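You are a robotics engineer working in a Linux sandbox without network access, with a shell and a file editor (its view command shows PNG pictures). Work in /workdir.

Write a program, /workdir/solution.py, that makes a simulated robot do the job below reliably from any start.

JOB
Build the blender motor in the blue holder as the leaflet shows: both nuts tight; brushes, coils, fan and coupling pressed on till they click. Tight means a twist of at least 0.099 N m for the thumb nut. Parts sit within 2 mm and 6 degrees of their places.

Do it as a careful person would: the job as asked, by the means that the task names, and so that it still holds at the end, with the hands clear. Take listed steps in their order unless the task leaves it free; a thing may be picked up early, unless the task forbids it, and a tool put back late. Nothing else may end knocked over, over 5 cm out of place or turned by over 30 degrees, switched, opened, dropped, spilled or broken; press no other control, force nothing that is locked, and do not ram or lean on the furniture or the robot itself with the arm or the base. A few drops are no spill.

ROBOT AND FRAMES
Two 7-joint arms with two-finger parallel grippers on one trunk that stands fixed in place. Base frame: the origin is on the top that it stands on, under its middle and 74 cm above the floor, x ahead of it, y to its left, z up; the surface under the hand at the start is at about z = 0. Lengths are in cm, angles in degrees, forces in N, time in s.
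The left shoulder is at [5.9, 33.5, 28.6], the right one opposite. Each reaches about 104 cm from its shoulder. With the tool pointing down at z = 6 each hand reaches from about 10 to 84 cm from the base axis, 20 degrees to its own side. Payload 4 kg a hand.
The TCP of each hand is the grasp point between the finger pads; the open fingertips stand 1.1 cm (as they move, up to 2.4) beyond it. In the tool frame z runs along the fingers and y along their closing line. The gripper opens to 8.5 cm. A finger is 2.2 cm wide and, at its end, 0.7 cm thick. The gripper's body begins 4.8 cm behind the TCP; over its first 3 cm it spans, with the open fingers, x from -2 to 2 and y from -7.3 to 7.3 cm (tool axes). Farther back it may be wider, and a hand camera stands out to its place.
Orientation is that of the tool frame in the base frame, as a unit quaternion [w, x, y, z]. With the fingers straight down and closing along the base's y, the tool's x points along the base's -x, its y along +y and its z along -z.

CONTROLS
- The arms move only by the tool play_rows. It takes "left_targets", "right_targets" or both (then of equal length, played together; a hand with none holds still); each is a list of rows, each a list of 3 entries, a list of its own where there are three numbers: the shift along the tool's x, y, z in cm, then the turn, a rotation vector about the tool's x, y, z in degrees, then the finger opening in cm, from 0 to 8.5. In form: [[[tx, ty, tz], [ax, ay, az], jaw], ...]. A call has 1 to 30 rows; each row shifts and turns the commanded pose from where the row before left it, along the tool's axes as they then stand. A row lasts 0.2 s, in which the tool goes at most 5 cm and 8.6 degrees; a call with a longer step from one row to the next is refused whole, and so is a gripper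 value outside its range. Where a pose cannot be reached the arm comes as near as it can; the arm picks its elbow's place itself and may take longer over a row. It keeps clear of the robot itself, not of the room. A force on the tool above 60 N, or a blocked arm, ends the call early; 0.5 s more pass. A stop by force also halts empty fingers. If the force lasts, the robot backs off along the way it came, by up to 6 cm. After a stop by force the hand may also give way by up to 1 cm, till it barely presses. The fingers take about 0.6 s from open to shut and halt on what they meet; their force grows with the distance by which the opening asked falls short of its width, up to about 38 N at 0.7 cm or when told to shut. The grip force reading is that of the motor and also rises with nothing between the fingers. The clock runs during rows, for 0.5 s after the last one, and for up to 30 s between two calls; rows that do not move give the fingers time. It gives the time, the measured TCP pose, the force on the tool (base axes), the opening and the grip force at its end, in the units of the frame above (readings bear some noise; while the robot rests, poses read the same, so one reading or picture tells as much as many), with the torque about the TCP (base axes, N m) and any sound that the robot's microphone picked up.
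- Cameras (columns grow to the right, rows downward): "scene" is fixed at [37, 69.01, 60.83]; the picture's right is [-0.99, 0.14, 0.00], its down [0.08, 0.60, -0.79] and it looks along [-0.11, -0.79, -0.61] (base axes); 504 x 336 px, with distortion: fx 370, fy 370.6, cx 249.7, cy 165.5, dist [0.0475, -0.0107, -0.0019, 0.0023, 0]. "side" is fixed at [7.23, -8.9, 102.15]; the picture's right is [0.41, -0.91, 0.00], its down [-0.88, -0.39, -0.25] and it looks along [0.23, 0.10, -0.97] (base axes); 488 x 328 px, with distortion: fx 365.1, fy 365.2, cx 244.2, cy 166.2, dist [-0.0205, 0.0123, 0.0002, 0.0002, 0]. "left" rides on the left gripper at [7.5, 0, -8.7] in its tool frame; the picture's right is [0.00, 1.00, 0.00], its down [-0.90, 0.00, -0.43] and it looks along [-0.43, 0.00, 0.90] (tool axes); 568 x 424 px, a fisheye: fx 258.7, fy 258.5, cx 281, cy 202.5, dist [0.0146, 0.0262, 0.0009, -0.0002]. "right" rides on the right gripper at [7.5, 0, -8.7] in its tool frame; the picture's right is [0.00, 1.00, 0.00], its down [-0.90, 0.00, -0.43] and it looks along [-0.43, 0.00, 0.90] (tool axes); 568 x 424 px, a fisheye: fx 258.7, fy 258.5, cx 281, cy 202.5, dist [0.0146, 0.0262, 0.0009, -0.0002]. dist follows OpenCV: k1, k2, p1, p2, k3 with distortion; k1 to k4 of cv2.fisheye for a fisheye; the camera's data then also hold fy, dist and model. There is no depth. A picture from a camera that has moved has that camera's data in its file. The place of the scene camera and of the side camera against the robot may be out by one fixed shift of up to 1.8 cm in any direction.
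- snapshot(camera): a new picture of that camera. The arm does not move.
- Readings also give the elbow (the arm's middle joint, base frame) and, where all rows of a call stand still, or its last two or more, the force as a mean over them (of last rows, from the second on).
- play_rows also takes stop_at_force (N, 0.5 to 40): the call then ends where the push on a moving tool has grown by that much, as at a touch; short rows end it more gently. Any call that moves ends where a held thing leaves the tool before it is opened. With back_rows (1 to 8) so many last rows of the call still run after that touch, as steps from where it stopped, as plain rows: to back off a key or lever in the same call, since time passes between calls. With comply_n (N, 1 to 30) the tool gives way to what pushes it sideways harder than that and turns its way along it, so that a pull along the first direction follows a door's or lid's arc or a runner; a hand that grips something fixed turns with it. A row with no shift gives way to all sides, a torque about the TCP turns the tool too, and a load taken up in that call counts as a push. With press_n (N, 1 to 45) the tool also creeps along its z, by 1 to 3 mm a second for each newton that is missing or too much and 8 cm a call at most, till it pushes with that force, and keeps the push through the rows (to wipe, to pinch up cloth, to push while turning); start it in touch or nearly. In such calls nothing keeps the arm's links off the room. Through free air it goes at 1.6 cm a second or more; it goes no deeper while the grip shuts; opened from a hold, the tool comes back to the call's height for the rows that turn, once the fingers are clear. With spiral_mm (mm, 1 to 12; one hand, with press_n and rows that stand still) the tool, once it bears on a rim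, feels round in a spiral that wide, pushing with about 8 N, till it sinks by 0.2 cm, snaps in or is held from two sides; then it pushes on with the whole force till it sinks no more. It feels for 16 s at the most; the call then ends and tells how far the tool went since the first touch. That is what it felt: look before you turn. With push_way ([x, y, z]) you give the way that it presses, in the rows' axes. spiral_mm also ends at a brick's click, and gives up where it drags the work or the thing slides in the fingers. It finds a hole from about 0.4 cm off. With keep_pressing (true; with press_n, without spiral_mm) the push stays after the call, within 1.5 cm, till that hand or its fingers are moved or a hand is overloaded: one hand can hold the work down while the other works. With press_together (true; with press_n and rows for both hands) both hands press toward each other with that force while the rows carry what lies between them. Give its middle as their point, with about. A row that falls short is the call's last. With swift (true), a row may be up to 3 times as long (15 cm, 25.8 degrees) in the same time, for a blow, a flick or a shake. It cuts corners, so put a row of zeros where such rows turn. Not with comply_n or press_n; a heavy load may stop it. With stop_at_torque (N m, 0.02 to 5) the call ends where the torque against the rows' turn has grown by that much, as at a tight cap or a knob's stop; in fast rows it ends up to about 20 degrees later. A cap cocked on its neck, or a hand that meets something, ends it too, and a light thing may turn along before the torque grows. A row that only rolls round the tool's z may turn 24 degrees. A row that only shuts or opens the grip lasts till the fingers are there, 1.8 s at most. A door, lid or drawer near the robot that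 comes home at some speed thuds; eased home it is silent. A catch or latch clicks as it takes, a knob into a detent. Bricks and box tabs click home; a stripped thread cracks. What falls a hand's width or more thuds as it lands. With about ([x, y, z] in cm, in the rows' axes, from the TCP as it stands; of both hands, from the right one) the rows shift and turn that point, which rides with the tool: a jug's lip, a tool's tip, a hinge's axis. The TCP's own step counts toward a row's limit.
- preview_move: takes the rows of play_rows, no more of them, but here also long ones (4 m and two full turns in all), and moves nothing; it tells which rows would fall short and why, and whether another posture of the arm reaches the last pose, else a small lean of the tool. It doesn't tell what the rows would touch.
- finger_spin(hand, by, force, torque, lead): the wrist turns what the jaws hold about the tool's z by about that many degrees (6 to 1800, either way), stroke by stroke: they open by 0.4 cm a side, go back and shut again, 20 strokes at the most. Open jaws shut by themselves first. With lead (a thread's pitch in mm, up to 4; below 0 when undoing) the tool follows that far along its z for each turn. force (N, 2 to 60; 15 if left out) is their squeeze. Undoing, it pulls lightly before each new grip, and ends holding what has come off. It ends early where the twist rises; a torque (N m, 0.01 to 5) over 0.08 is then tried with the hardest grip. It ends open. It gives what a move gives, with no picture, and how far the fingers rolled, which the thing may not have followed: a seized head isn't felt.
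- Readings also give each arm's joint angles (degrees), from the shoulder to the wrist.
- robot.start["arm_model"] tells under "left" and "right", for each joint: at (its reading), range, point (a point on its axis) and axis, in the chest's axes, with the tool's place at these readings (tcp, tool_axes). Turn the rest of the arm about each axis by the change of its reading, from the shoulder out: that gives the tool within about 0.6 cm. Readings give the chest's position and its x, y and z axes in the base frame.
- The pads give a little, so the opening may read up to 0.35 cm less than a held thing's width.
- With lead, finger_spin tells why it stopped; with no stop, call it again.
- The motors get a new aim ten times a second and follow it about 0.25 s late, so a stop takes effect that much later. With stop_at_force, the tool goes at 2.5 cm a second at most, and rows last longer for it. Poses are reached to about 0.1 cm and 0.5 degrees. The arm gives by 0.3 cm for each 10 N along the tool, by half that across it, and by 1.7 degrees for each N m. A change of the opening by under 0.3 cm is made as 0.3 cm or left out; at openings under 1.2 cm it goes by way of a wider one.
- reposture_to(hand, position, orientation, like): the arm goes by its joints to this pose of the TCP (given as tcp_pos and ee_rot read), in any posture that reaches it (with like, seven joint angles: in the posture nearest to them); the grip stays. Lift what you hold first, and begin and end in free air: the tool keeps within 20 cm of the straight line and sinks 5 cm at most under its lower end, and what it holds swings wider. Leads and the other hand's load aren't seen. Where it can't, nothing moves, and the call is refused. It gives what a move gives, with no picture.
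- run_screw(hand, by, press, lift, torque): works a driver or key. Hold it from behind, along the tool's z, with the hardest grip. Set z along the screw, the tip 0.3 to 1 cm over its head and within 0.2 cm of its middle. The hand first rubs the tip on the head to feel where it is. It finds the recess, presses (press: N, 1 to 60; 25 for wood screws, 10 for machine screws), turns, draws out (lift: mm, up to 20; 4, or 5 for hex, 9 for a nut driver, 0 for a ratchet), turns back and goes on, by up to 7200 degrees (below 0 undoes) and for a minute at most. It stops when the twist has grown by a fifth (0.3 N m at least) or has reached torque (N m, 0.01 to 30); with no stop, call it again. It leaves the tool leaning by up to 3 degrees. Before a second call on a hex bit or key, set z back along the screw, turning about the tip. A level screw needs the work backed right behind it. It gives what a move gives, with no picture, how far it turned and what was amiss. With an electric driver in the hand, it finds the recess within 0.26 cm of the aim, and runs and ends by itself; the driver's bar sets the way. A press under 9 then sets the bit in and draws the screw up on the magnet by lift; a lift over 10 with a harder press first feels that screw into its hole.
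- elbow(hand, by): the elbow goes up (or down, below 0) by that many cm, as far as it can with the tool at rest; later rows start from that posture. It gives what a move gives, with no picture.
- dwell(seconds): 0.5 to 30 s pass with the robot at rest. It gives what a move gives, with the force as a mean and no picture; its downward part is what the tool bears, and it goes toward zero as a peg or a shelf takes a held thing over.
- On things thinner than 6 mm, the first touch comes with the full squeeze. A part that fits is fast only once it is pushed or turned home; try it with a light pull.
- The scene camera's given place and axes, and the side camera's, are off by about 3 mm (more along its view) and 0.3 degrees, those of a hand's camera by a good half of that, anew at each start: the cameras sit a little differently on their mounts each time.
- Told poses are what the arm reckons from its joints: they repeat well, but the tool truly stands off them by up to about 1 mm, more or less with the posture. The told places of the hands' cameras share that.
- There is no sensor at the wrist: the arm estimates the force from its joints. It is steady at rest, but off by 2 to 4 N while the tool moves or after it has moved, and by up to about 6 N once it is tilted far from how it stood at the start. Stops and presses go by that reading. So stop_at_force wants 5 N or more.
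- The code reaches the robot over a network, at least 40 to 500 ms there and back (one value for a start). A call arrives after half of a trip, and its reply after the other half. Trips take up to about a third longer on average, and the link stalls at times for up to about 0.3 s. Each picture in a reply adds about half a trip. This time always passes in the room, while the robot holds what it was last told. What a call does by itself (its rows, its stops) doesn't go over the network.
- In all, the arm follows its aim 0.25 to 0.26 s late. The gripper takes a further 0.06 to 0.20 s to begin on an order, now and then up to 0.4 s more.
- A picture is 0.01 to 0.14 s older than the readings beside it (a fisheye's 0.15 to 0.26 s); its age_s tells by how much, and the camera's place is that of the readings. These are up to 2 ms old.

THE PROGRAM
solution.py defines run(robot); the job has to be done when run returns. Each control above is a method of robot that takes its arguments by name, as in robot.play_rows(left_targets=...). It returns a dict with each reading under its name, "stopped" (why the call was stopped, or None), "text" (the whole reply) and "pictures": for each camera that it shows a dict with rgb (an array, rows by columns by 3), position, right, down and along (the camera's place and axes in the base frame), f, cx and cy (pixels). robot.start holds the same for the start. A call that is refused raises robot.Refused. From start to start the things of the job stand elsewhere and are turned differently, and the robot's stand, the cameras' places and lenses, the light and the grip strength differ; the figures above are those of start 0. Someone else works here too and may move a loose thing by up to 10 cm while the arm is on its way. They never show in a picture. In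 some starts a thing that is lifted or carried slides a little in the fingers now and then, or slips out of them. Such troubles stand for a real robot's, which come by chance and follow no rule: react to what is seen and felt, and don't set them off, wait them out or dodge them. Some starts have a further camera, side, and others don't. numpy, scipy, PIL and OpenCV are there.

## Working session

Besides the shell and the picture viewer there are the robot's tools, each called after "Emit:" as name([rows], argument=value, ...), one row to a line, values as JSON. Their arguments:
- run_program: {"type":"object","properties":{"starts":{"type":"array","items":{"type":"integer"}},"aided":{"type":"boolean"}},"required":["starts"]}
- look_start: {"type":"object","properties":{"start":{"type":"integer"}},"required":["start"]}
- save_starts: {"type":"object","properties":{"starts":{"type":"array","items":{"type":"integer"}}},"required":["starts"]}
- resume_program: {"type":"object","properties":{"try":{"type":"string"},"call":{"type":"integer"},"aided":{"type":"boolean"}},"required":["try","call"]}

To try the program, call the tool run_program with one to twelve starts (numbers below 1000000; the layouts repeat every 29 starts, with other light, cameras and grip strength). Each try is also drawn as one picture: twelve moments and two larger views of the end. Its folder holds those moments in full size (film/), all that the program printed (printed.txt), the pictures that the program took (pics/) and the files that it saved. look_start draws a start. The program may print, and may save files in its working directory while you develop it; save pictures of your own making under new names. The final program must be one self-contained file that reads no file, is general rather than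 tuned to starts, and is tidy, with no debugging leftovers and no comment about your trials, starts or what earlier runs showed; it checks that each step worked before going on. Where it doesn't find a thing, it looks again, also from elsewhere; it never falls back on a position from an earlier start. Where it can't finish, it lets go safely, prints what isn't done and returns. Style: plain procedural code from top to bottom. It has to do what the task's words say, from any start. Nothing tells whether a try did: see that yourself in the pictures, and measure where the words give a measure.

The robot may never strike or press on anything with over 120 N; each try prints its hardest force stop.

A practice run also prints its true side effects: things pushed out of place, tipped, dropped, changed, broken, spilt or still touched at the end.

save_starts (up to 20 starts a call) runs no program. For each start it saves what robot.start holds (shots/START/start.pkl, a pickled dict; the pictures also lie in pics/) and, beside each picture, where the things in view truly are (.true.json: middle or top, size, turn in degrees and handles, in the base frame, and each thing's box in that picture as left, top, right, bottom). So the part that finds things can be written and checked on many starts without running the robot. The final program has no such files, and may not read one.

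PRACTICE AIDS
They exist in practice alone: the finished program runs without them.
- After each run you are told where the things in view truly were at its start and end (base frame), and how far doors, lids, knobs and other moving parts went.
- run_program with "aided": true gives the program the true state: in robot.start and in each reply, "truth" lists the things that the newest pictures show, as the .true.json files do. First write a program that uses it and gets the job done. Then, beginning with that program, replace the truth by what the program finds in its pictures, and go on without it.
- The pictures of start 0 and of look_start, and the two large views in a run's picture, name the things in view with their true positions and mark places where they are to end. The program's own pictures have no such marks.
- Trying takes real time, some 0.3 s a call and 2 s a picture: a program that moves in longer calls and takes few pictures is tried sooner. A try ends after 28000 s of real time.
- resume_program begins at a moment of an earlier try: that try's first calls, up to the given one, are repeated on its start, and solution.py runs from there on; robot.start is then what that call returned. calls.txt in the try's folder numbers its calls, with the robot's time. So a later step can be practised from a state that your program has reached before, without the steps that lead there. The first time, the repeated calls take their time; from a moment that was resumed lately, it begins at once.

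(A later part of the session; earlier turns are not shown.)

```bash
cd /workdir/dev; cat m5_arm.py m6_find.py
```

```text
# ---------------------------------------------------------------- the arms' geometry

HANDS = ('left', 'right')
SIDE = {'left': 1, 'right': -1}
SIGNS = {'left': np.array([-1, 1, 1, 1, 1, 1, 1]), 'right': np.array([1, 1, -1, 1, -1, 1, -1])}
LOWEST, HIGHEST = np.array([-175, 2, -175, 2, -175, 2, -175]), np.array([175, 126, 175, 145, 175, 117, 175])
UPPER_ARM, FOREARM, HAND = 42.08, 31.44, 30.95
SWIVELS = np.arange(-65, 66, 10)
READY = np.array([0, 15, 0, 55, 0, 100, 0])         # the hand high over the bench
PARKED = np.array([-75, 15, 0, 55, 0, 100, 0])      # the same, turned aside
DOWN = turn(Y, 180)

# What the program knows: the robot, its last reading, the things on the bench, and for each hand the pose and
# opening last asked for, its camera's correction and what it holds.
world = {}


class Trouble(Exception):
    """A step did not work."""


def shoulder(hand):
    return np.array([6, 33 * SIDE[hand], 28.58])


def euler_zyz(axes):
    return np.degrees([np.arctan2(axes[:, 1, 2], axes[:, 0, 2]), np.arccos(np.clip(axes[:, 2, 2], -1, 1)),
                       np.arctan2(axes[:, 2, 1], -axes[:, 2, 0])]).T


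def postures(hand, pose):
    """Joint angles that reach the pose, one set for each swivel of the elbow. The shoulder and the wrist always bend the same way."""
    to_wrist = pose[:3, 3] - HAND * pose[:3, 2] - shoulder(hand)
    span, line = np.linalg.norm(to_wrist), unit(to_wrist)
    if not 25.3 < span < 72.6:
        return None
    up, swivels = unit(Z - line[2] * line), np.radians(SWIVELS)[:, None]
    along = (span ** 2 + UPPER_ARM ** 2 - FOREARM ** 2) / (2 * span)
    elbows = along * line + np.sqrt(UPPER_ARM ** 2 - along ** 2) * (np.cos(swivels) * up + np.sin(swivels) * np.cross(line, up))
    upper, fore = unit(elbows), unit(to_wrist - elbows)
    hinge = unit(np.cross(upper, fore))
    first = euler_zyz(np.stack([np.cross(hinge, upper), hinge, upper], 2))
    last = euler_zyz(np.stack([np.cross(hinge, fore), hinge, fore], 1) @ pose[:3, :3] * [-1, -1, 1])
    return np.column_stack([first, np.degrees(np.arccos((upper * fore).sum(1))), last]) * SIGNS[hand]


def best_posture(hand, poses):
    """The strain of the easiest posture that passes through all the poses, and its joint angles at each; or infinity and None."""
    options = [postures(hand, pose) for pose in poses]
    if any(option is None for option in options):
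        return np.inf, None
    options = np.array(options)
    margin = np.minimum(options - LOWEST, HIGHEST - options)
    strain = ((np.maximum(30 - margin, 0) / 20) ** 2).sum(2) + ((options[..., [0, 2, 4, 6]] / [170, 170, 140, 300]) ** 2).sum(2)
    strain = strain.max(0) + (SWIVELS / 50) ** 2
    strain[(margin.min((0, 2)) < 3) | (np.abs(np.diff(options, axis=0)) > 60).any((0, 2))] = np.inf
    return strain.min(), options[:, strain.argmin()] if strain.min() < np.inf else None


def arm_at(hand, joints):
    """The elbow, the wrist and the tool's pose at these joint angles."""
    joints = joints * SIGNS[hand]
    upper = Rotation.from_euler('ZYZ', joints[:3], degrees=True).as_matrix()
    fore = upper @ turn(Y, joints[3])[:3, :3]
    axes = fore @ Rotation.from_euler('ZYZ', joints[4:], degrees=True).as_matrix() * [-1, -1, 1]
    elbow = shoulder(hand) + UPPER_ARM * upper[:, 2]
    wrist = elbow + FOREARM * fore[:, 2]
    return elbow, wrist, frame(wrist + HAND * axes[:, 2], axes)


# ---------------------------------------------------------------- keeping clear

def new_thing(kind, pose):
    return {'kind': kind, 'shape': SHAPES[kind], 'pose': pose}


def hand_at(pose, opening):
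    return {'shape': gripper(round(opening, 1)), 'pose': pose @ GRIPPER_AXES}


def standing(*but):
    """The things that are not in a hand."""
    left_out = list(but) + list(world['held'].values())
    return [thing for thing in world['things'] if not any(thing is other for other in left_out)]


def loose(*but):
    """The parts that are neither in a hand nor in the motor."""
    return [thing for thing in standing(*but) if thing['kind'] in GRIPS and 'place' not in thing]


def forget(part):
    """Notes that a part is no longer where it was."""
    log('forget', part['kind'], middle(part))  #dbg
    world['things'] = [thing for thing in world['things'] if thing is not part]
    world['lost'].append(part)


def lowest(body):
    return (body['shape']['skin'] @ body['pose'][2, :3]).min() + body['pose'][2, 3]


def separation(one, other):
    return gap(other['shape'], apply(inverse(other['pose']) @ one['pose'], one['shape']['skin'])).min()


def clearance(body, things, enough=1.5):
    """How far a body is from the bench and the things, as far as that is under enough."""
    least = min(enough, lowest(body))
    for thing in things:
        if gap(body['shape'], apply(inverse(body['pose']), middle(thing))) < thing['shape']['reach'] + least:
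            for one, other in ((body, thing), (thing, body)):
                points = apply(inverse(other['pose']) @ one['pose'], one['shape']['skin'])
                points = points[(np.abs(points - other['shape']['middle']) < other['shape']['half'] + max(least, 0)).all(1)]
                least = gap(other['shape'], points).min(initial=least)
        if least < -0.3:
            break
    return least


def arm_clearance(hand, joints):
    """How far the forearm and the wrist are from the bench and from what stands on it."""
    elbow, wrist, pose = arm_at(hand, joints)
    points = np.concatenate([np.linspace(elbow, wrist, 8), np.linspace(wrist, apply(pose, -18 * Z), 4)])
    gaps = [gap(thing['shape'], apply(inverse(thing['pose']), points)).min() for thing in standing() if thing['kind'] in BULKY]
    return min(gaps + [points[:, 2].min() - 3]) - 5


def carried_clearance(hand, pose, enough):
    """The clearance of the hand and its load at a pose."""
    least, load = clearance(hand_at(pose, opening(hand)), standing(), enough), world['held'][hand]
    return least if load is None else clearance({'shape': load['shape'], 'pose': pose @ load['in hand']}, standing(), least)


# ---------------------------------------------------------------- moving

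def tool(hand):
    reading = world['reading']
    return frame(reading[hand + '_tcp_pos'], Rotation.from_quat(np.roll(reading[hand + '_ee_rot'], -1)).as_matrix())


def opening(hand):
    return min(max(world['reading'][hand + '_gripper_width'], 0.0), 8.5)


def act(control, **arguments):
    """Calls one of the robot's controls, and keeps track of what the hands hold."""
    reply = world['reading'] = getattr(world['robot'], control)(**arguments)
    log_act(control, arguments, reply)  #dbg
    world['clicks'] += sum(str(reply.get('heard')).count(sound) for sound in ('snap', 'click'))
    for hand, load in world['held'].items():
        if load is not None:
            load['pose'] = tool(hand) @ load['in hand']
            if opening(hand) < load['width'] - 0.55:
                world['held'][hand], world['aim'][hand] = None, tool(hand)
                forget(load)
                raise Trouble('the %s slipped out' % load['kind'])
    return reply


def play(hand, steps, **options):
    """Plays rows of shift and turn with the opening last asked for."""
    rows = [[list(map(float, move)), list(map(float, spin)), float(world['jaw'][hand])] for move, spin in steps]
    return act('play_rows', **{hand + '_targets': rows}, **options)


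def still(count):
    return [((0, 0, 0), (0, 0, 0))] * count


def set_jaw(hand, width):
    world['jaw'][hand] = min(width, 8.5)
    play(hand, still(2))


def glide(hand, goal, step=2.5, **options):
    """Moves the tool to goal in a straight line. Returns whether it got there without a stop."""
    start = world['aim'][hand]
    way, spin = goal[:3, 3] - start[:3, 3], rotation_between(start, goal)
    count = int(max(np.linalg.norm(way) / step, np.linalg.norm(spin) / 7)) + 1
    steps = [(way @ (start @ turn(spin, k / count))[:3, :3] / count, spin / count) for k in range(count)] + still(1)
    stopped = any(play(hand, steps[first:first + 30], **options)['stopped'] for first in range(0, len(steps), 30))
    arrived = not stopped and distance(tool(hand), goal) < 0.5 and np.linalg.norm(rotation_between(tool(hand), goal)) < 3
    world['aim'][hand] = goal if arrived else tool(hand)
    return arrived


def swing(hand, joints, goal):
    """Takes the arm straight to the joint angles of a goal, in stages. Returns whether it got there."""
    start = np.array(world['reading'][hand + '_joint angles'])
    stages = np.linspace(start, joints, int(np.abs(joints - start).max() / 50) + 2)[1:]
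    for like, pose in zip(stages, [arm_at(hand, stage)[2] for stage in stages[:-1]] + [goal]):
        quaternion = np.roll(Rotation.from_matrix(pose[:3, :3]).as_quat(), 1)
        try:
            reply = act('reposture_to', hand=hand, position=pose[:3, 3].tolist(), orientation=quaternion.tolist(), like=like.tolist())
        except world['robot'].Refused as refusal:
            log('refused', refusal, start, like, joints)  #dbg
            return False
        astray = reply['stopped'] or distance(tool(hand), pose) > 0.5
        world['aim'][hand] = tool(hand) if astray else pose
        if astray:
            return False
    return True


def raised(hand, pose, height, way=Z):
    """The pose lifted along a way to a height, and drawn toward the middle of the arm's range if it is out of reach there."""
    lifted = frame(way / way[2] * max(height - pose[2, 3], 0)) @ pose
    outward = (lifted[:3, 3] - HAND * lifted[:3, 2] - shoulder(hand)) * [1, 1, 0]
    inward = unit(outward) * (1 if np.linalg.norm(outward) < 35 else -1)
    options = [frame(inward * amount) @ lifted for amount in range(0, 30, 2)]
    return min(options, key=lambda option: min(best_posture(hand, [option])[0], 99) + 0.3 * distance(option, lifted))


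def line_is_clear(hand, start, goal, margin, at_first):
    """Whether the hand and its load keep a margin along a line. It may grow to that from a smaller one."""
    way, count = goal[:3, 3] - start[:3, 3], int(distance(start, goal) / 0.7)
    return all(carried_clearance(hand, frame(way * k / count) @ start, margin + 0.1) > min(margin, at_first + 0.04 * k) for k in range(1, count + 1))


def way_up(hand, pose, height):
    """A pose at a height to which the hand has a clear, straight way from this pose, or None."""
    for at_first in (0.2, carried_clearance(hand, pose, 0.3) - 0.2):
        for way in (Z, Z - 2 * pose[:3, 2], Z + 0.6 * X, Z + 0.6 * Y, Z - 0.6 * Y, Z - 0.6 * X):
            lifted = raised(hand, pose, height, way)
            if line_is_clear(hand, pose, lifted, 0.2, at_first):
                return lifted
    return None


def draw_back(hand, way, least):
    """Moves the tool along a way, by least or more, till the hand and its load are well clear of everything."""
    poses = [frame(way * length) @ world['aim'][hand] for length in np.arange(least, 14)]
    goal, at_first = poses[0], clearance(hand_at(world['aim'][hand], opening(hand)), standing(), 0)
    for pose in poses:
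        if clearance(hand_at(pose, opening(hand)), standing()) < at_first - 0.2:
            break
        if carried_clearance(hand, pose, 0.7) > 0.6:
            goal = pose
            break
    glide(hand, goal, 1.5)


def swing_is_clear(hand, start, goal):
    """Whether the arm can go straight from one set of joint angles to another with room to spare."""
    return all(arm_clearance(hand, joints) > 1 and carried_clearance(hand, arm_at(hand, joints)[2], 2.5) > 2
               for joints in np.linspace(start, goal, int(np.abs(goal - start).max() / 4) + 3))


def cross_bench(hand, poses):
    """Takes the tool over everything to the first pose, in a posture that also suits the others."""
    for height in (0, 9, 14, 20, 28, 36, 44, 52):
        here, there = way_up(hand, world['aim'][hand], height), way_up(hand, poses[0], height)
        if here is None or there is None:
            continue
        now, nearby = np.array(world['reading'][hand + '_joint angles']), postures(hand, here)
        if nearby is not None and height:
            now = nearby[np.abs(nearby - now).max(1).argmin()]
        strain, joints = best_posture(hand, [there] + poses)
        if joints is None:
            strain, joints = best_posture(hand, [there])
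        if joints is not None and swing_is_clear(hand, now, joints[0]):
            if distance(here, world['aim'][hand]) > 0.1:
                glide(hand, here, 4.0)
            if swing(hand, joints[0], there) and (distance(there, poses[0]) < 0.1 or glide(hand, poses[0], 4.0)):
                return
    raise Trouble('the %s hand found no way' % hand)


def parked(hand):
    return distance(tool(hand), arm_at(hand, PARKED)[2]) < 3


def park(hand):
    if not parked(hand):
        cross_bench(hand, [arm_at(hand, READY)[2]])
        swing(hand, PARKED, arm_at(hand, PARKED)[2])


def travel(hand, poses):
    """Gets the other arm out of the way and takes this one's tool to the first pose."""
    park(HANDS[hand == 'left'])
    if parked(hand):
        swing(hand, READY, arm_at(hand, READY)[2])
    cross_bench(hand, poses)


# ---------------------------------------------------------------- looking

def look(hand):
    """A view from the hand's camera."""
    reply = world['robot'].snapshot(camera=hand)
    LAST_TRUTH[0] = reply.get('truth', [])  #dbg
    picture = reply['pictures'][hand]
    view = {'image': picture['rgb'].astype(np.float32) / 255, 'pose': tool(hand) @ world['mount'][hand],
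            'focal': np.array([picture['f'], picture['fy']]), 'centre': np.array([picture['cx'], picture['cy']]),
            'dist': picture['dist'], 'tool': tool(hand), 'opening': opening(hand), 'hand': [hand_at(tool(hand), opening(hand))]}
    view['unblocked'] = unblocked(view, [thing for thing in standing() if thing['kind'] == 'leaflet'])
    log_view(hand, view)  #dbg
    return view


def calibrate(hand, views):
    """Finds from the finger pads in its pictures how far the camera sits off its told place, and puts the views right."""
    offsets = []
    for view in views:
        told, bare = view['tool'] @ inverse(GRIPPER_AXES), {**view, 'hand': []}
        trials = [fit(pads(view['opening']), frame(depth * view['pose'][:3, 2]) @ told, [bare], [0.14] * 3 + [0] * 3, reach=12) for depth in (-0.3, 0, 0.3)]
        seen, quality = max(trials, key=lambda trial: trial[1])
        offsets.append((told - seen)[:3, 3] @ view['tool'][:3, :3])
        log('calibrate', hand, offsets[-1], quality)  #dbg
    world['mount'][hand] = frame(np.median(offsets, 0)) @ world['mount'][hand]
    for view in views:
        view['pose'] = view['tool'] @ world['mount'][hand]
# ---------------------------------------------------------------- finding things by their colours

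# For each material the mean and the spread of: log brightness, red over green, blue over green.
COLOURS = np.array([
    [0, 0, 0, 9, 9, 9], [-1.6, 0, 0.03, 0.42, 0.1, 0.08], [-0.8, 0.18, -0.38, 0.45, 0.17, 0.13], [-0.95, 0.5, -0.3, 0.4, 0.2, 0.13],
    [-0.65, 0.5, 0.02, 0.4, 0.25, 0.05], [-0.8, 0.62, -0.18, 0.33, 0.22, 0.12], [-0.95, 0.38, -0.13, 0.25, 0.12, 0.05],
    [-1.0, 0.02, -0.04, 0.35, 0.08, 0.07], [-0.45, -0.01, 0.01, 0.35, 0.06, 0.04], [-0.15, 0, 0, 0.24, 0.035, 0.035],
    [-0.2, 0.02, -0.06, 0.27, 0.035, 0.035], [-0.65, -0.19, 0.25, 0.2, 0.05, 0.06], [-0.5, -0.47, 0.25, 0.24, 0.08, 0.06],
    [-0.72, -0.28, -0.17, 0.27, 0.07, 0.05]], np.float32)
MAT_COLOUR = np.float32([0.39, 0.55, 0.455])
BENCH = np.array([[-6, -62], [106, 62]])      # the part of the bench that is searched


def mat_colour(view):
    """The colour of the green mat in a view, which tells its exposure and its colour cast."""
    pixels = np.stack(np.meshgrid(np.arange(20, 548, 6), np.arange(4, 270, 6)), -1).reshape(-1, 2)
    eye, ways, colours = view['pose'][:3, 3], rays(view, pixels), sample(view['image'], pixels)
    spots = eye + ways * eye[2] / np.maximum(-ways[:, 2:], 1e-3)
    green = (colours[:, 1] > 1.15 * colours[:, 0]) & (colours[:, 1] > 1.03 * colours[:, 2]) & (colours[:, 1] > 0.15)
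    middle_of_bench = (np.abs(spots[:, :2] - [50, 0]) < [50, 30]).all(1)
    usable = green & middle_of_bench if (green & middle_of_bench).sum() > 40 else green
    return np.median(colours[usable], 0) if usable.any() else MAT_COLOUR


def suitability(view):
    """How well each pixel suits each material, from 0 to 1 for the likeliest."""
    if 'suitability' not in view:
        red, green, blue = np.moveaxis(view['image'] * (MAT_COLOUR / mat_colour(view)), 2, 0)
        grey = (red + green + blue) / 3
        traits = np.stack([np.log(grey + 0.03), (red - green) / (grey + 0.1), (blue - green) / (grey + 0.1)], -1)
        odds = np.stack([(1 + (((traits - row[:3]) / row[3:]) ** 2).sum(-1) / 6) ** -2.25 / row[3:].prod() ** 0.5 for row in COLOURS])
        view['suitability'] = odds / odds.max(0)
    return view['suitability']


def cover(view, things, materials=range(14)):
    """The pixels that the things' prisms of these materials cover, with a small margin."""
    mask = np.zeros(view['image'].shape[:2], np.uint8)
    for thing in things:
        for prism, rim in zip(thing['shape']['solids'], thing['shape']['rims']):
            pixels = project(view, apply(thing['pose'], rim))
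            pixels = pixels[np.linalg.norm(pixels - view['centre'], axis=1) < 1.35 * view['focal'][0]]
            if prism[8] in materials and len(pixels):
                cv2.fillConvexPoly(mask, cv2.convexHull(np.rint(pixels).astype(np.int32)), 1)
    return cv2.dilate(mask, np.ones((3, 3), np.uint8)) > 0


def unblocked(view, things=()):
    """1 for the pixels that show neither the hand, nor these things, nor the picture's dark corners."""
    rows, columns = np.indices(view['image'].shape[:2])
    mask = (np.hypot(columns - view['centre'][0], rows - view['centre'][1]) < 1.05 * view['focal'][0]) & ~cover(view, view['hand'] + list(things))
    mask[[0, 1, -2, -1]] = False
    return mask.astype(np.float32)


def bench_grid(cell, height):
    xs, ys = (np.arange(low, high, cell, dtype=np.float32) for low, high in BENCH.T)
    return np.stack(np.meshgrid(xs, ys, [height], indexing='ij'), -1)[:, :, 0]


def mean_over_views(views, maps, points):
    """The mean of the maps' values at points. A map holds a weight in its last channel; nearer views count more."""
    total = 0
    for view, values in zip(views, maps):
        seen = sample(values, project(view, points))
        weight = np.maximum(seen[..., -1:], 0) * np.minimum(45 ** 2 / ((points - view['pose'][:3, 3]) ** 2).sum(-1, keepdims=True), 1.5)
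        total = total + np.concatenate([seen[..., :-1] * weight, weight], -1)
    return total[..., :-1] / (total[..., -1:] + 0.3)


def pattern(kind, lean):
    """What a fixture with its contents shows from above: groups of points, each with a height, a material and a weight."""
    random, groups = np.random.default_rng(0), []
    pieces = [(kind, lean, 1.0)] + [(name, shift(*place), 0.4 / len(CONTENTS[kind]) ** 0.5) for name, *place in CONTENTS[kind]]
    for name, pose, weight in pieces:
        tops = SHAPES[name]['faces'][SHAPES[name]['faces'][:, 5] > 0.5]
        tops = tops[random.permutation(len(tops))[:int(120 * weight)]]
        groups += [(point, material, weight / len(tops)) for point, material in zip(apply(pose, tops[:, :3]), tops[:, 6].astype(int))]
    half = SHAPES[kind]['half'] + 1.0
    border = apply(lean, outline(box(half[0], half[1], 0, 0, MAT)[0], half[0] / 8)[0])
    return groups + [(point, MAT, 1 / len(border)) for point in border]


def find_fixture(kind, views):
    """The place on the bench where a fixture matches the views best, and how well its edges fit there."""
    cell, margin, lean = 0.6, 50, LEANING if kind == 'leaflet' else np.eye(4)
    points, layers = pattern(kind, lean), {}
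    keys = [(round(point[2]) if point[2] < 3 else 3 * round(point[2] / 3), material) for point, material, _ in points]
    for material in {material for _, material in keys}:
        maps = [np.dstack([suitability(view)[material], view['unblocked']]) for view in views]
        for key in {key for key in keys if key[1] == material}:
            layers[key] = np.pad(mean_over_views(views, maps, bench_grid(cell, key[0]))[..., 0].astype(np.float32), margin)
    grid, best = bench_grid(cell, 0), (-1, None)
    for yaw in range(0, 360, 4):
        score, steps = 0, np.rint(apply(turn(Z, yaw), [point for point, _, _ in points]) / cell).astype(int) + margin
        for (i, j, _), key, (_, _, weight) in zip(steps, keys, points):
            score += weight * layers[key][i:i + grid.shape[0], j:j + grid.shape[1]]
        if score.max() > best[0]:
            best = score.max(), frame(grid.reshape(-1, 3)[score.argmax()]) @ turn(Z, yaw)
    pose, quality = fit(SHAPES[kind], best[1] @ lean, views, [0.4, 0.4, 0, 0, 0, 2], world['things'])
    log('fixture', kind, best[0], best[1][:2, 3], heading(best[1][:3, 0]), '->', (pose @ inverse(lean))[:3, 3], heading(pose[:3, 0]), 'q', quality)  #dbg
    return pose, quality


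def evidence(view, things):
    """For each material, by how much it explains each pixel better than the mat and the things do: from -1 to 1."""
    covers = np.array([cover(view, things, [material]) for material in range(len(COLOURS))])
    covers[MAT] = ~minimum_filter(covers.any(0), 9)
    return (suitability(view) - (suitability(view) * covers).max(0)) * view['unblocked']


def likely_spots(kinds, views):
    """The spots where the views show something of these kinds' colours that no known thing explains, the clearest first."""
    cell, things = 0.3, standing()
    materials = np.unique(np.concatenate([SHAPES[kind]['solids'][:, 8] for kind in kinds])).astype(int)
    maps = [np.dstack([evidence(view, things)[materials].max(0), view['unblocked']]) for view in views]
    grids = np.array([bench_grid(cell, height) for height in (0.6, 1.2, 1.9)])
    size = max(0.3, 0.3 * SHAPES[kinds[0]]['reach']) / cell
    layers = [mean_over_views(views, maps, grid)[..., 0] for grid in grids]
    scores = np.array([cv2.GaussianBlur(layer, (0, 0), size) - cv2.GaussianBlur(layer, (0, 0), 4 * size) for layer in layers])
    peaks = (scores == maximum_filter(scores, (5, 7, 7))) & (scores > 0.3)
    spots, scores = grids[peaks], scores[peaks]
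    free = np.all([gap(thing['shape'], apply(inverse(thing['pose']), spots)) > 0.3 for thing in things if thing['kind'] in BULKY], 0)
    return [spots[index] for index in np.argsort(-scores) if free[index]]


@lru_cache(None)
def facets(kind):
    """Some points on a part's faces, their materials, directions all round, and how much each point shows toward each of these."""
    shape, random = SHAPES[kind], np.random.default_rng(0)
    rows = shape['faces'][random.permutation(len(shape['faces']))[:240]]
    height, yaw = np.linspace(-0.99, 0.99, 100), 2.4 * np.arange(100)
    ways = np.column_stack([np.sqrt(1 - height ** 2) * np.cos(yaw), np.sqrt(1 - height ** 2) * np.sin(yaw), height])
    shown = np.array([np.maximum(rows[:, 3:6] @ way, 0) * ~hidden(rows[:, :3], 50 * way, [new_thing(kind, np.eye(4))]) for way in ways])
    return rows[:, :3].astype(np.float32), rows[:, 6].astype(int), ways, shown / shown.sum(1).mean()


def colour_match(kind, poses, views, maps):
    """How well the views' evidence speaks for a part at each of the poses: from about -1 to 1."""
    (points, materials, ways, shown), total = facets(kind), 0
    spread = points @ poses[:, :3, :3].transpose(0, 2, 1) + poses[:, None, :3, 3]
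    for view, values in zip(views, maps):
        toward_eye = ((view['pose'][:3, 3] - spread.mean(1))[:, None] @ poses[:, :3, :3])[:, 0]
        pixels = np.clip(np.rint(project(view, spread)), 0, np.array(values.shape[:0:-1]) - 1).astype(int)
        total += (values[materials, pixels[..., 1], pixels[..., 0]] * shown[(toward_eye @ ways.T).argmax(1)]).sum(1)
    return total / len(views)


def floor_height(spot):
    """The height of the bench, or of a tray's floor, under a spot."""
    floors = [thing for thing in world['things'] if 'tray' in thing['kind']]
    return 0.4 * any(gap(tray['shape'], apply(inverse(tray['pose']), spot) * [1, 1, 0] + 0.2 * Z) < 0 for tray in floors)


def best_match(kind, attitude, spot, views, maps, resting):
    """The pose near a spot at which a part's colours match best: resting in this attitude, or free and only about in it."""
    shape, random, floor = SHAPES[kind], np.random.default_rng(0), floor_height(spot)
    centres = spot + 0.3 * shape['reach'] * random.normal(size=(900, 3))
    turns = Rotation.from_rotvec(random.uniform(-np.pi, np.pi, (900, 1)) * Z)
    for spread in (1, 0.7, 0.5, 0.35, 0.25, 0.15):
        poses = np.tile(np.eye(4), (len(centres), 1, 1))
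        poses[:, :3, :3] = turns.as_matrix() @ attitude[:3, :3]
        poses[:, :3, 3] = centres - poses[:, :3, :3] @ shape['middle']
        if resting:
            poses[:, 2, 3] = floor - lowest(new_thing(kind, attitude))
        scores = colour_match(kind, poses, views, maps) + 0.25 * turns.apply(Z)[:, 2]
        parents = np.repeat(np.argsort(-scores)[:15], 20)
        noise = spread * random.normal(size=(300, 6)) * (np.arange(300) % 20 > 0)[:, None] * [1, 1, 1, not resting, not resting, 1]
        centres, turns = centres[parents] + 0.15 * shape['reach'] * noise[:, :3], Rotation.from_rotvec(0.3 * noise[:, 3:]) * turns[parents]
    return poses[scores.argmax()]


def at_rest(kind, pose):
    """The pose made level, and set on the floor, if it nearly is. A round part that does not stand is rolled till its y axis is level."""
    centre = frame(apply(pose, SHAPES[kind]['middle']))
    if kind in EITHER_WAY_UP and pose[2, 2] < 0:
        pose = centre @ turn(pose[:3, 0], 180) @ inverse(centre) @ pose
    up = pose[2, :3]
    if kind not in TWO_FOLD and abs(up[2]) < 0.97:
        pose = pose @ turn(Z, heading(up))
    nearest = pose[:3, np.abs(pose[2, :3]).argmax()] * np.sign(pose[2, np.abs(pose[2, :3]).argmax()])
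    if nearest[2] < 0.98:
        return pose
    pose = centre @ turn(unit(np.cross(nearest, Z)), angle(nearest, Z)) @ inverse(centre) @ pose
    drop = lowest(new_thing(kind, pose)) - floor_height(centre[:3, 3])
    return shift(z=-drop) @ pose if abs(drop) < 0.15 else pose


def recognise(kinds, spot, views, guess=None):
    """The part of one of these kinds that close views show at a spot, or None. A part that is guessed to be there is tried too."""
    things, best, part = standing(), 0.5, None
    if guess is not None:
        pose, quality = fit(guess['shape'], guess['pose'], views, usual_slack(guess), things)
        log('   ? guess', guess['kind'], quality)  #dbg
        if quality > SEEN:
            best, part = quality + 0.2, {**guess, 'pose': pose}
            part['dbg'] = 9, quality, best  #dbg
    maps = [evidence(view, things) for view in views]
    for view, values in zip(views, maps):
        eye, pixels = view['pose'][:3, 3], np.argwhere(view['unblocked'].T)
        pixels = pixels[np.linalg.norm(pixels - project(view, spot), axis=1) < 45]
        ways = rays(view, pixels)
        behind = hidden(eye + ways * (eye[2] - spot[2]) / np.maximum(-ways[:, 2:], 0.1), eye, things)
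        values[:, pixels[behind, 1], pixels[behind, 0]] = 0
    for kind, attitude, resting in product(kinds, ATTITUDES, (True, False)):
        shape, pose = SHAPES[kind], best_match(kind, attitude, spot, views, maps, resting)
        pose, _ = fit(shape, pose, views, [0.15, 0.15, 0.05, 0, 0, 6] if resting else [0.1] * 3 + [4] * 3, things, 6)
        pose, quality = fit(shape, at_rest(kind, pose), views, [0.05, 0.05, 0, 0, 0, 2], things, 3)
        match = colour_match(kind, pose[None], views, maps)[0]
        score = 0.5 * min(match, 0.6) + quality - 0.5 * abs(clearance(new_thing(kind, pose), things)) - 0.05 * (not resting)
        log('   ?', kind, resting, np.round(pose[2, :3], 2), apply(pose, SHAPES[kind]['middle']), 'match', match, 'q', quality, score)  #dbg
        if score > best and match > 0:
            best, part = score, new_thing(kind, pose)
            part['dbg'] = match, quality, score  #dbg
    if part is not None and guess is not None and part['kind'] == guess['kind'] and distance(part['pose'], guess['pose']) < 0.4:
        return {**guess, **part}
    return part
```

```bash
cd /workdir/dev; cat m7_grasp.py m8_look.py
```

```text
# ---------------------------------------------------------------- choosing a grip
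# A grip is the frame between two faces of a part, with y along the closing line; the width there; and half the faces' size.

def across(width, breadth, bottom, top, yaw=0):
    return turn(Z, yaw) @ shift(z=(bottom + top) / 2), width, breadth, (top - bottom) / 2


def end_to_end(length, radius):
    return shift(z=length / 2) @ turn(X, 90), length, radius, radius


# A part's first grip is the one to fit it with.
GRIPS = {
    'bearing': [across(2.1, 0, 0, 0.75), end_to_end(0.75, 0.7)],
    'long spacer': [across(1.14, 0, 0, 2.0), end_to_end(2.0, 0.4)],
    'short spacer': [across(1.12, 0, 0, 1.0), end_to_end(1.0, 0.4)],
    'stator': [across(4.7, 1.0, 1.4, 3.4), across(5.6, 0, 1.4, 3.4, 90)],
    'rotor': [across(0.8, 0, 7.9, 9.85), across(2.86, 0, 2.4, 5.1)],
    'plate': [across(5.7, 0, 0, 0.4), across(5.7, 0, 0, 0.4, 90)],
    'brush': [across(1.2, 0.7, 0.5, 1.58, 90), across(1.68, 0.4, 0.7, 1.5), end_to_end(1.58, 0.25)],
    'bridge': [across(5.6, 0.7, 1.4, 1.9), across(5.76, 0, 0.4, 1.9, 90)],
    'nut': [across(1.32, 0, 0.3, 1.4), end_to_end(1.4, 0.3)],
    'coil': [across(1.2, 0, 0.5, 2.08), end_to_end(2.08, 0.18)],
    'fan': [across(4.4, 0, 0, 1.0)],
    'coupling': [across(2.0, 0, 0, 1.05), end_to_end(1.83, 0.6)],
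}
TILTS = sorted({wrap(quarter + sign * tilt) for quarter in (0, 90, 180, 270) for sign in (1, -1) for tilt in (0, 12, 22, 30, 38, 45)})
OFFSETS = (0, -0.2, 0.2, -0.45, 0.45, -0.75, 0.75)
PLAY = 0.9          # by how much the fingers stand wider than a part that they go round
BACK_OFF = 6.0      # how far from a part the hand begins its approach


def twins(kind):
    """The turns that leave a part looking the same."""
    return np.array([turn(Z, yaw) for yaw in range(0, 360, 180 if kind in TWO_FOLD else 30 if kind == 'fan' else 15)])


@lru_cache(None)
def holds(kind, number, tilt, offset):
    """The tool's poses in the part's frame, from a deep bite to a shallow one, each with the share of the faces that it covers."""
    centre, width, breadth, height = GRIPS[kind][number]
    sideways, up = np.meshgrid(np.linspace(-breadth, breadth, 5), np.linspace(-height, height, 15))
    points = apply(inverse(turn(Y, tilt) @ DOWN), np.column_stack([sideways.ravel(), 0 * up.ravel(), up.ravel()]))[:, [0, 2, 1]]
    options = []
    for bite in np.arange(min(points[:, 1].max(), 1.2) + 0.36, -0.8, -0.12):
        pad = np.array(box(1.1, 1.75, -1, 1, DARK, offset, bite - 1.75, radius=0.5))
        covered = np.clip(-prism_depths(pad, points) / 0.25, 0, 1).mean()
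        hold = centre @ turn(Y, tilt) @ DOWN @ shift(offset, 0, bite - fingertips(width))
        hand = hand_at(hold, width + 0.3)
        if covered > 0.25 and gap(hand['shape'], apply(inverse(hand['pose']), SHAPES[kind]['skin'])).min() > 0:
            options.append((hold, covered))
    return options


def approach(pose):
    return [pose @ shift(z=-BACK_OFF), pose]


def hand_fits(pose, widths, things):
    """Whether the fingers can get to this pose at the wider opening, and close there to the narrower one."""
    checks = ((0, widths[0]), (0, widths[1] + 0.2), (1, widths[1] + 0.2), (2.5, widths[1]), (BACK_OFF, widths[1]))
    return all(clearance(hand_at(pose @ shift(z=-back), width), things, 0.11) > 0.1 for back, width in checks)


def reachable(places, hold, most_lean):
    """Of a part's places, those where the tool, at this hold, points down and closes most nearly level; and how far it leans."""
    slopes = (places @ hold)[:, 2, :3]
    leans = np.degrees(np.arccos(np.clip(-slopes[:, 2], -1, 1)))
    usable = (leans < most_lean) & (np.abs(slopes[:, 1]) < 0.6)
    usable &= np.abs(slopes[:, 1]) < np.abs(slopes[usable, 1]).min(initial=1) + 0.1
    return places[usable], leans[usable].min(initial=np.inf)


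def best_stance(hand, places, options, widths, things, bound):
    """Of the places of a part, the cheapest for the hand to hold it at: its cost, the place and the deepest hold that fits."""
    stances = [best_posture(hand, approach(place @ options[0][0])) for place in places]
    best = bound, None, None
    for index in np.argsort([strain for strain, _ in stances]):
        (strain, joints), place = stances[index], places[index]
        if strain + 4 * (1 - options[0][1]) < best[0] and arm_clearance(hand, joints[-1]) > 1 and hand_fits(place @ options[-1][0], widths, things):
            depth = next(depth for depth, (hold, _) in enumerate(options) if hand_fits(place @ hold, widths, things))
            best = min(best, (strain + 4 * (1 - options[depth][1]), place, depth), key=lambda stance: stance[0])
    return best


def plan_move(part, goals, numbers, most_lean=61, offsets=OFFSETS, play=PLAY, skews=(0,)):
    """The best way to take the part from where it lies to one of the goals with one of the grips, or None.

    A skew is a turn that the closing fingers give to the part.
    """
    kind, things, centre, ways = part['kind'], standing(part), frame(middle(part)), []
    poses = np.concatenate([centre @ turn(Z, skew) @ inverse(centre) @ part['pose'] @ twins(kind) for skew in skews])
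    for number, tilt in product(numbers, TILTS) if len(goals) else ():
        direction, width = GRIPS[kind][number][0] @ turn(Y, tilt) @ DOWN, GRIPS[kind][number][1]
        (starts, first_lean), (ends, last_lean) = reachable(poses, direction, 61), reachable(np.array(goals), direction, most_lean)
        for offset in offsets if len(starts) and len(ends) else ():
            options = [(hold, covered) for hold, covered in holds(kind, number, tilt, offset)
                       if min(lowest(hand_at(places[0] @ hold, width)) for places in (starts, ends)) > 0.1]
            if options:
                ways.append((number + (first_lean + last_lean) / 12 + abs(offset), starts, ends, options, (width, width + play), (number, tilt, offset)))
    best, plan = 30.0, None
    for (cost, starts, ends, options, widths, dbg), hand in product(sorted(ways, key=lambda way: way[0]), HANDS):
        least = 4 * (1 - options[0][1])
        if cost + 2 * least < best:
            first, start, depth = best_stance(hand, starts, options, widths, things, best - cost - least)
            if start is not None:
                second, goal, shallower = best_stance(hand, ends, options[depth:], widths, things, best - cost - first)
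                if goal is not None:
                    best = cost + first + second
                    plan = {'hand': hand, 'twin': inverse(part['pose']) @ start, 'goal': goal, 'hold': options[depth + shallower][0], 'widths': widths}
                    plan['dbg'] = (best, *dbg, options[depth + shallower][1], play)  #dbg
    log('plan', kind, plan and (plan['hand'], np.array(plan['dbg']), 'to', plan['goal'][:3, 3].round(0), plan['goal'][2, :3].round(1)))  #dbg
    return plan


def easy_to_turn(part, place, things):
    """Whether a part that lies at this place can be reached with the tool leaning halfway toward its top."""
    toward_top = heading(place[:3, 2] if abs(place[2, 2]) < 0.5 else place[:3, 0])
    pose = frame(apply(place, part['shape']['middle'])) @ turn(Z, toward_top) @ turn(Y, 52) @ DOWN @ shift(z=-3.8)
    stances = [(hand, *best_posture(hand, approach(pose))) for hand in HANDS]
    return (any(strain < 2 and arm_clearance(hand, joints[0]) > 3 for hand, strain, joints in stances)
            and all(clearance(hand_at(there, 3), things) > 0.4 for there in approach(pose)))


def free_places(part, attitude):
    """Poses in an attitude on the bare mat, with much room round them and near both the part and the holder."""
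    spots, things = bench_grid(3, 1).reshape(-1, 3), standing(part)
    spots = spots[(np.abs(spots[:, :2] - [45, 0]) < [27, 40]).all(1)]
    room = np.min([gap(thing['shape'], apply(inverse(thing['pose']), spots)) - 4 * (thing['kind'] in BULKY) for thing in things], 0)
    detour = sum(np.linalg.norm(spots - middle(thing), axis=1) for thing in (part, world['holder']))
    costs, places = np.where(room > part['shape']['reach'] + 2, 0.15 * detour - np.minimum(room, 8), np.inf), []
    resting = frame(-apply(attitude, part['shape']['middle']) * [1, 1, 0] - Z * lowest({**part, 'pose': attitude})) @ attitude
    while len(places) < 36 and costs.min() < np.inf:
        spot = spots[costs.argmin()]
        turned = [shift(*spot[:2]) @ turn(Z, yaw) @ resting for yaw in range(0, 360, 30)]
        places += [place for place in turned if attitude[2, 2] > 0.5 or easy_to_turn(part, place, things)]
        costs[np.linalg.norm(spots - spot, axis=1) < 10] = np.inf
    return places


def upright_places(part):
    """Where a part can be stood upright: the rotor in its stand, the others on the mat."""
    if part['kind'] == 'rotor':
        return list(world['stand']['pose'] @ shift(*CONTENTS['stand'][0][1:]) @ twins('rotor'))
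    return free_places(part, np.eye(4))


def plan_regrip(part):
    """A move after which the part is easier to fit: stood upright, else turned toward that, else taken to where there is room."""
    numbers = range(len(GRIPS[part['kind']]))
    plan = plan_move(part, upright_places(part), numbers)
    if plan is None and part['pose'][2, 2] < -0.3:
        plan = plan_move(part, free_places(part, turn(Y, 90)) + free_places(part, turn(Y, -90)), numbers)
        plan = plan or plan_move(part, free_places(part, turn(Y, 115)) + free_places(part, turn(Y, -115)), numbers)
    if plan is None:
        places = free_places(part, max(ATTITUDES + [turn(Y, -90), turn(X, -90)], key=lambda attitude: attitude[2, :3] @ part['pose'][2, :3]))
        plan = plan_move(part, places, numbers) or plan_move(part, places, numbers, play=0.4, skews=(0, 8, -8, 16, -16))
    return plan


# ---------------------------------------------------------------- looking for things

# Two sets of stations from which to survey the bench: ahead, aside, height, and the tool's tilt and turn.
STATIONS = [[(20, 22, 36, 0, 0), (36, 14, 36, 0, 0), (54, 22, 36, 0, 0), (70, 14, 36, 25, 0)],
            [(20, 38, 34, 0, 90), (24, 12, 30, 0, 180), (44, 34, 32, 0, 90), (44, 4, 30, 0, 180), (64, 30, 32, 15, 90), (72, 6, 30, 30, 0)]]
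SEEN = 0.38         # the share of a thing's edges that must match for it to count as seen


def survey(stations):
    """Views of the whole bench, first the left hand's and then the right hand's."""
    views = []
    for hand in HANDS:
        set_jaw(hand, 8.5)
        for ahead, aside, height, tilt, yaw in stations:
            with suppress(Trouble):
                travel(hand, [shift(ahead, aside * SIDE[hand], height) @ turn(Y, -tilt) @ turn(Z, 180 - yaw * SIDE[hand]) @ DOWN])
            views.append(look(hand))
    return views


def refit(thing, views, slack, reach=8):
    """Corrects a thing's pose if its edges show in the views. Returns whether they do."""
    pose, quality = fit(thing['shape'], thing['pose'], views, slack, standing(thing), reach)
    log('fit', thing['kind'], [v['id'] for v in views], pose[:3, 3], 'moved', (pose - thing['pose'])[:3, 3], rotation_between(thing['pose'], pose), 'q', quality)  #dbg
    if quality > SEEN:
        for part in world['things'] if thing['kind'] == 'holder' else ():
            if 'place' in part:
                part['pose'] = pose @ part['place']
        thing['pose'] = pose
    return quality > SEEN


def usual_slack(part):
    return [0.15, 0.15, 0, 0, 0, 4] if np.abs(part['pose'][2, :3]).max() > 0.999 else [0.15] * 3 + [3] * 3


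def find_fixtures(views):
    """Finds the leaflet, the trays, the stand and the holder, and the parts that stand in them."""
    for kind in CONTENTS:
        pose, quality = find_fixture(kind, views)
        world[kind] = new_thing(kind, pose)
        world['things'].append(world[kind])
        if kind == 'leaflet':
            foot = pose @ inverse(LEANING)
            for view in views:
                view['unblocked'] = unblocked(view, [world[kind]])
            world['things'].append(new_thing('backdrop', frame(foot[:3, 3]) @ turn(Z, 90 * round(heading(foot[:3, 0]) / 90))))
        for name, *place in CONTENTS[kind]:
            part = new_thing(name, pose @ shift(*place))
            world['things' if refit(part, views, [0.2, 0.2, 0, 0, 0, 3 * (name in TWO_FOLD)], 4) else 'lost'].append(part)


def vantage(spot, depths):
    """A hand, and three poses of it from which its camera sees a spot closely and from different sides."""
    options, things = [], standing()
    for hand, depth, yaw, tilt in product(HANDS, depths, range(0, 360, 30), (0, 20, -20, 35)):
        poses = [frame(spot) @ turn(Z, yaw) @ turn(Y, tilt) @ DOWN @ frame(-world['mount'][hand][:3, 3] - depth * np.array(way))
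                 for way in ((-0.4, 0.5, 1), (0.15, 0, 1.1), (-0.4, -0.5, 1))]
        strain, joints = best_posture(hand, poses)
        options.append((strain + 0.4 * depth + 0.05 * abs(tilt), hand, poses, joints))
    best = 99, None, []
    for cost, hand, poses, joints in sorted(options, key=lambda option: option[0]):
        if cost >= best[0]:
            break
        cost += 4 * sum(hidden(spot[None] + 0.5 * Z, (pose @ world['mount'][hand])[:3, 3], things)[0] for pose in poses)
        if cost < best[0] and all(clearance(hand_at(pose, 8.5), things) > 1.2 and arm_clearance(hand, angles) > 1 for pose, angles in zip(poses, joints)):
            best = cost, hand, poses
    log('vantage', spot, best[:2])  #dbg
    return best[1:]


def views_of(spot, depths=(15, 20, 26, 33)):
    """Views of a spot from different sides, as far as a hand gets there."""
    (hand, poses), views = vantage(spot, depths), []
    for index in range(len(poses)):
        with suppress(Trouble):
            set_jaw(hand, 8.5)
            travel(hand, poses[index:])
            views.append(look(hand))
    for thing in standing():
        if thing['kind'] not in BULKY and 'place' not in thing and gap(thing['shape'], apply(inverse(thing['pose']), spot)) < 3:
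            refit(thing, views, [0.15, 0.15, 0, 0, 0, 0.5], 6)
    return views


def two_views(hand):
    """Views from a little to the side, if there is room, and from where the tool stands."""
    here, views = world['aim'][hand], []
    for back, side in product((0, 3, 6, 9), (4, -4)):
        behind, aside = here @ shift(z=-back), here @ shift(0, side, -back)
        if best_posture(hand, [here, aside])[0] < np.inf and line_is_clear(hand, behind, aside, 0.5, 0.5):
            way = [behind] if back else []
            for pose in way + [aside]:
                glide(hand, pose)
            views.append(look(hand))
            for pose in way + [here]:
                glide(hand, pose)
            break
    return views + [look(hand)]


def all_in_place(views, *but):
    """Whether the loose parts that should show well in the views do. Those that don't are forgotten."""
    gone = []
    for part in loose(*but):
        shape, pose, others = part['shape'], part['pose'], standing(part)
        near = [view for view in views if distance(view['pose'], pose) < 30
                and not hidden(shape['skin'][::9] @ pose[:3, :3].T + pose[:3, 3], view['pose'][:3, 3], others + view['hand']).mean() > 0.4
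                and in_picture(view, middle(part))]
        if near:
            quality = fit(shape, pose, near, usual_slack(part), others, 5)[1]
            log('   present?', part['kind'], middle(part), len(near), quality)  #dbg
            if quality < SEEN:
                gone.append(part)
    for part in gone:
        forget(part)
    return not gone


def missing():
    """The kinds of which a part is not accounted for."""
    return list(Counter(step[0] for step in STEPS) - Counter(thing['kind'] for thing in world['things']))


def inspect(spot, views, guess=None):
    """Notes the missing part that close views show at a spot, if they show one."""
    log_inspect(missing(), spot, views)  #dbg
    part = recognise(missing(), spot, views, guess) if views else None
    log('inspect', spot, part and (part['kind'], middle(part), part['pose'][2, :3], np.array(part['dbg'])))  #dbg
    if part is not None:
        world['things'].append(part)


def follow_up(views, centre=0 * Z, radius=np.inf):
    """Inspects the spots round a centre where the views show something like a missing part."""
    visited = []
    for kind in missing() if views else ():
        for spot in [spot for spot in likely_spots([kind], views) if np.linalg.norm(spot - centre) < radius][:6]:
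            if kind in missing() and all(np.linalg.norm(spot - other) > 1.2 for other in visited):
                visited.append(spot)
                inspect(spot, views_of(spot))


def search_near():
    """Looks for each lost part where it was last seen, and round there."""
    while world['lost']:
        part = world['lost'].pop()
        spot = middle(part) if clearance(part, standing()) < 0.5 else middle(part) * [1, 1, 0] + Z
        if part['kind'] in missing():
            inspect(spot, views_of(spot), part)
        if part['kind'] in missing():
            follow_up(views_of(spot, (28, 33)), spot, 16)


def search_bench():
    for stations in STATIONS:
        if missing():
            follow_up(survey(stations))
```

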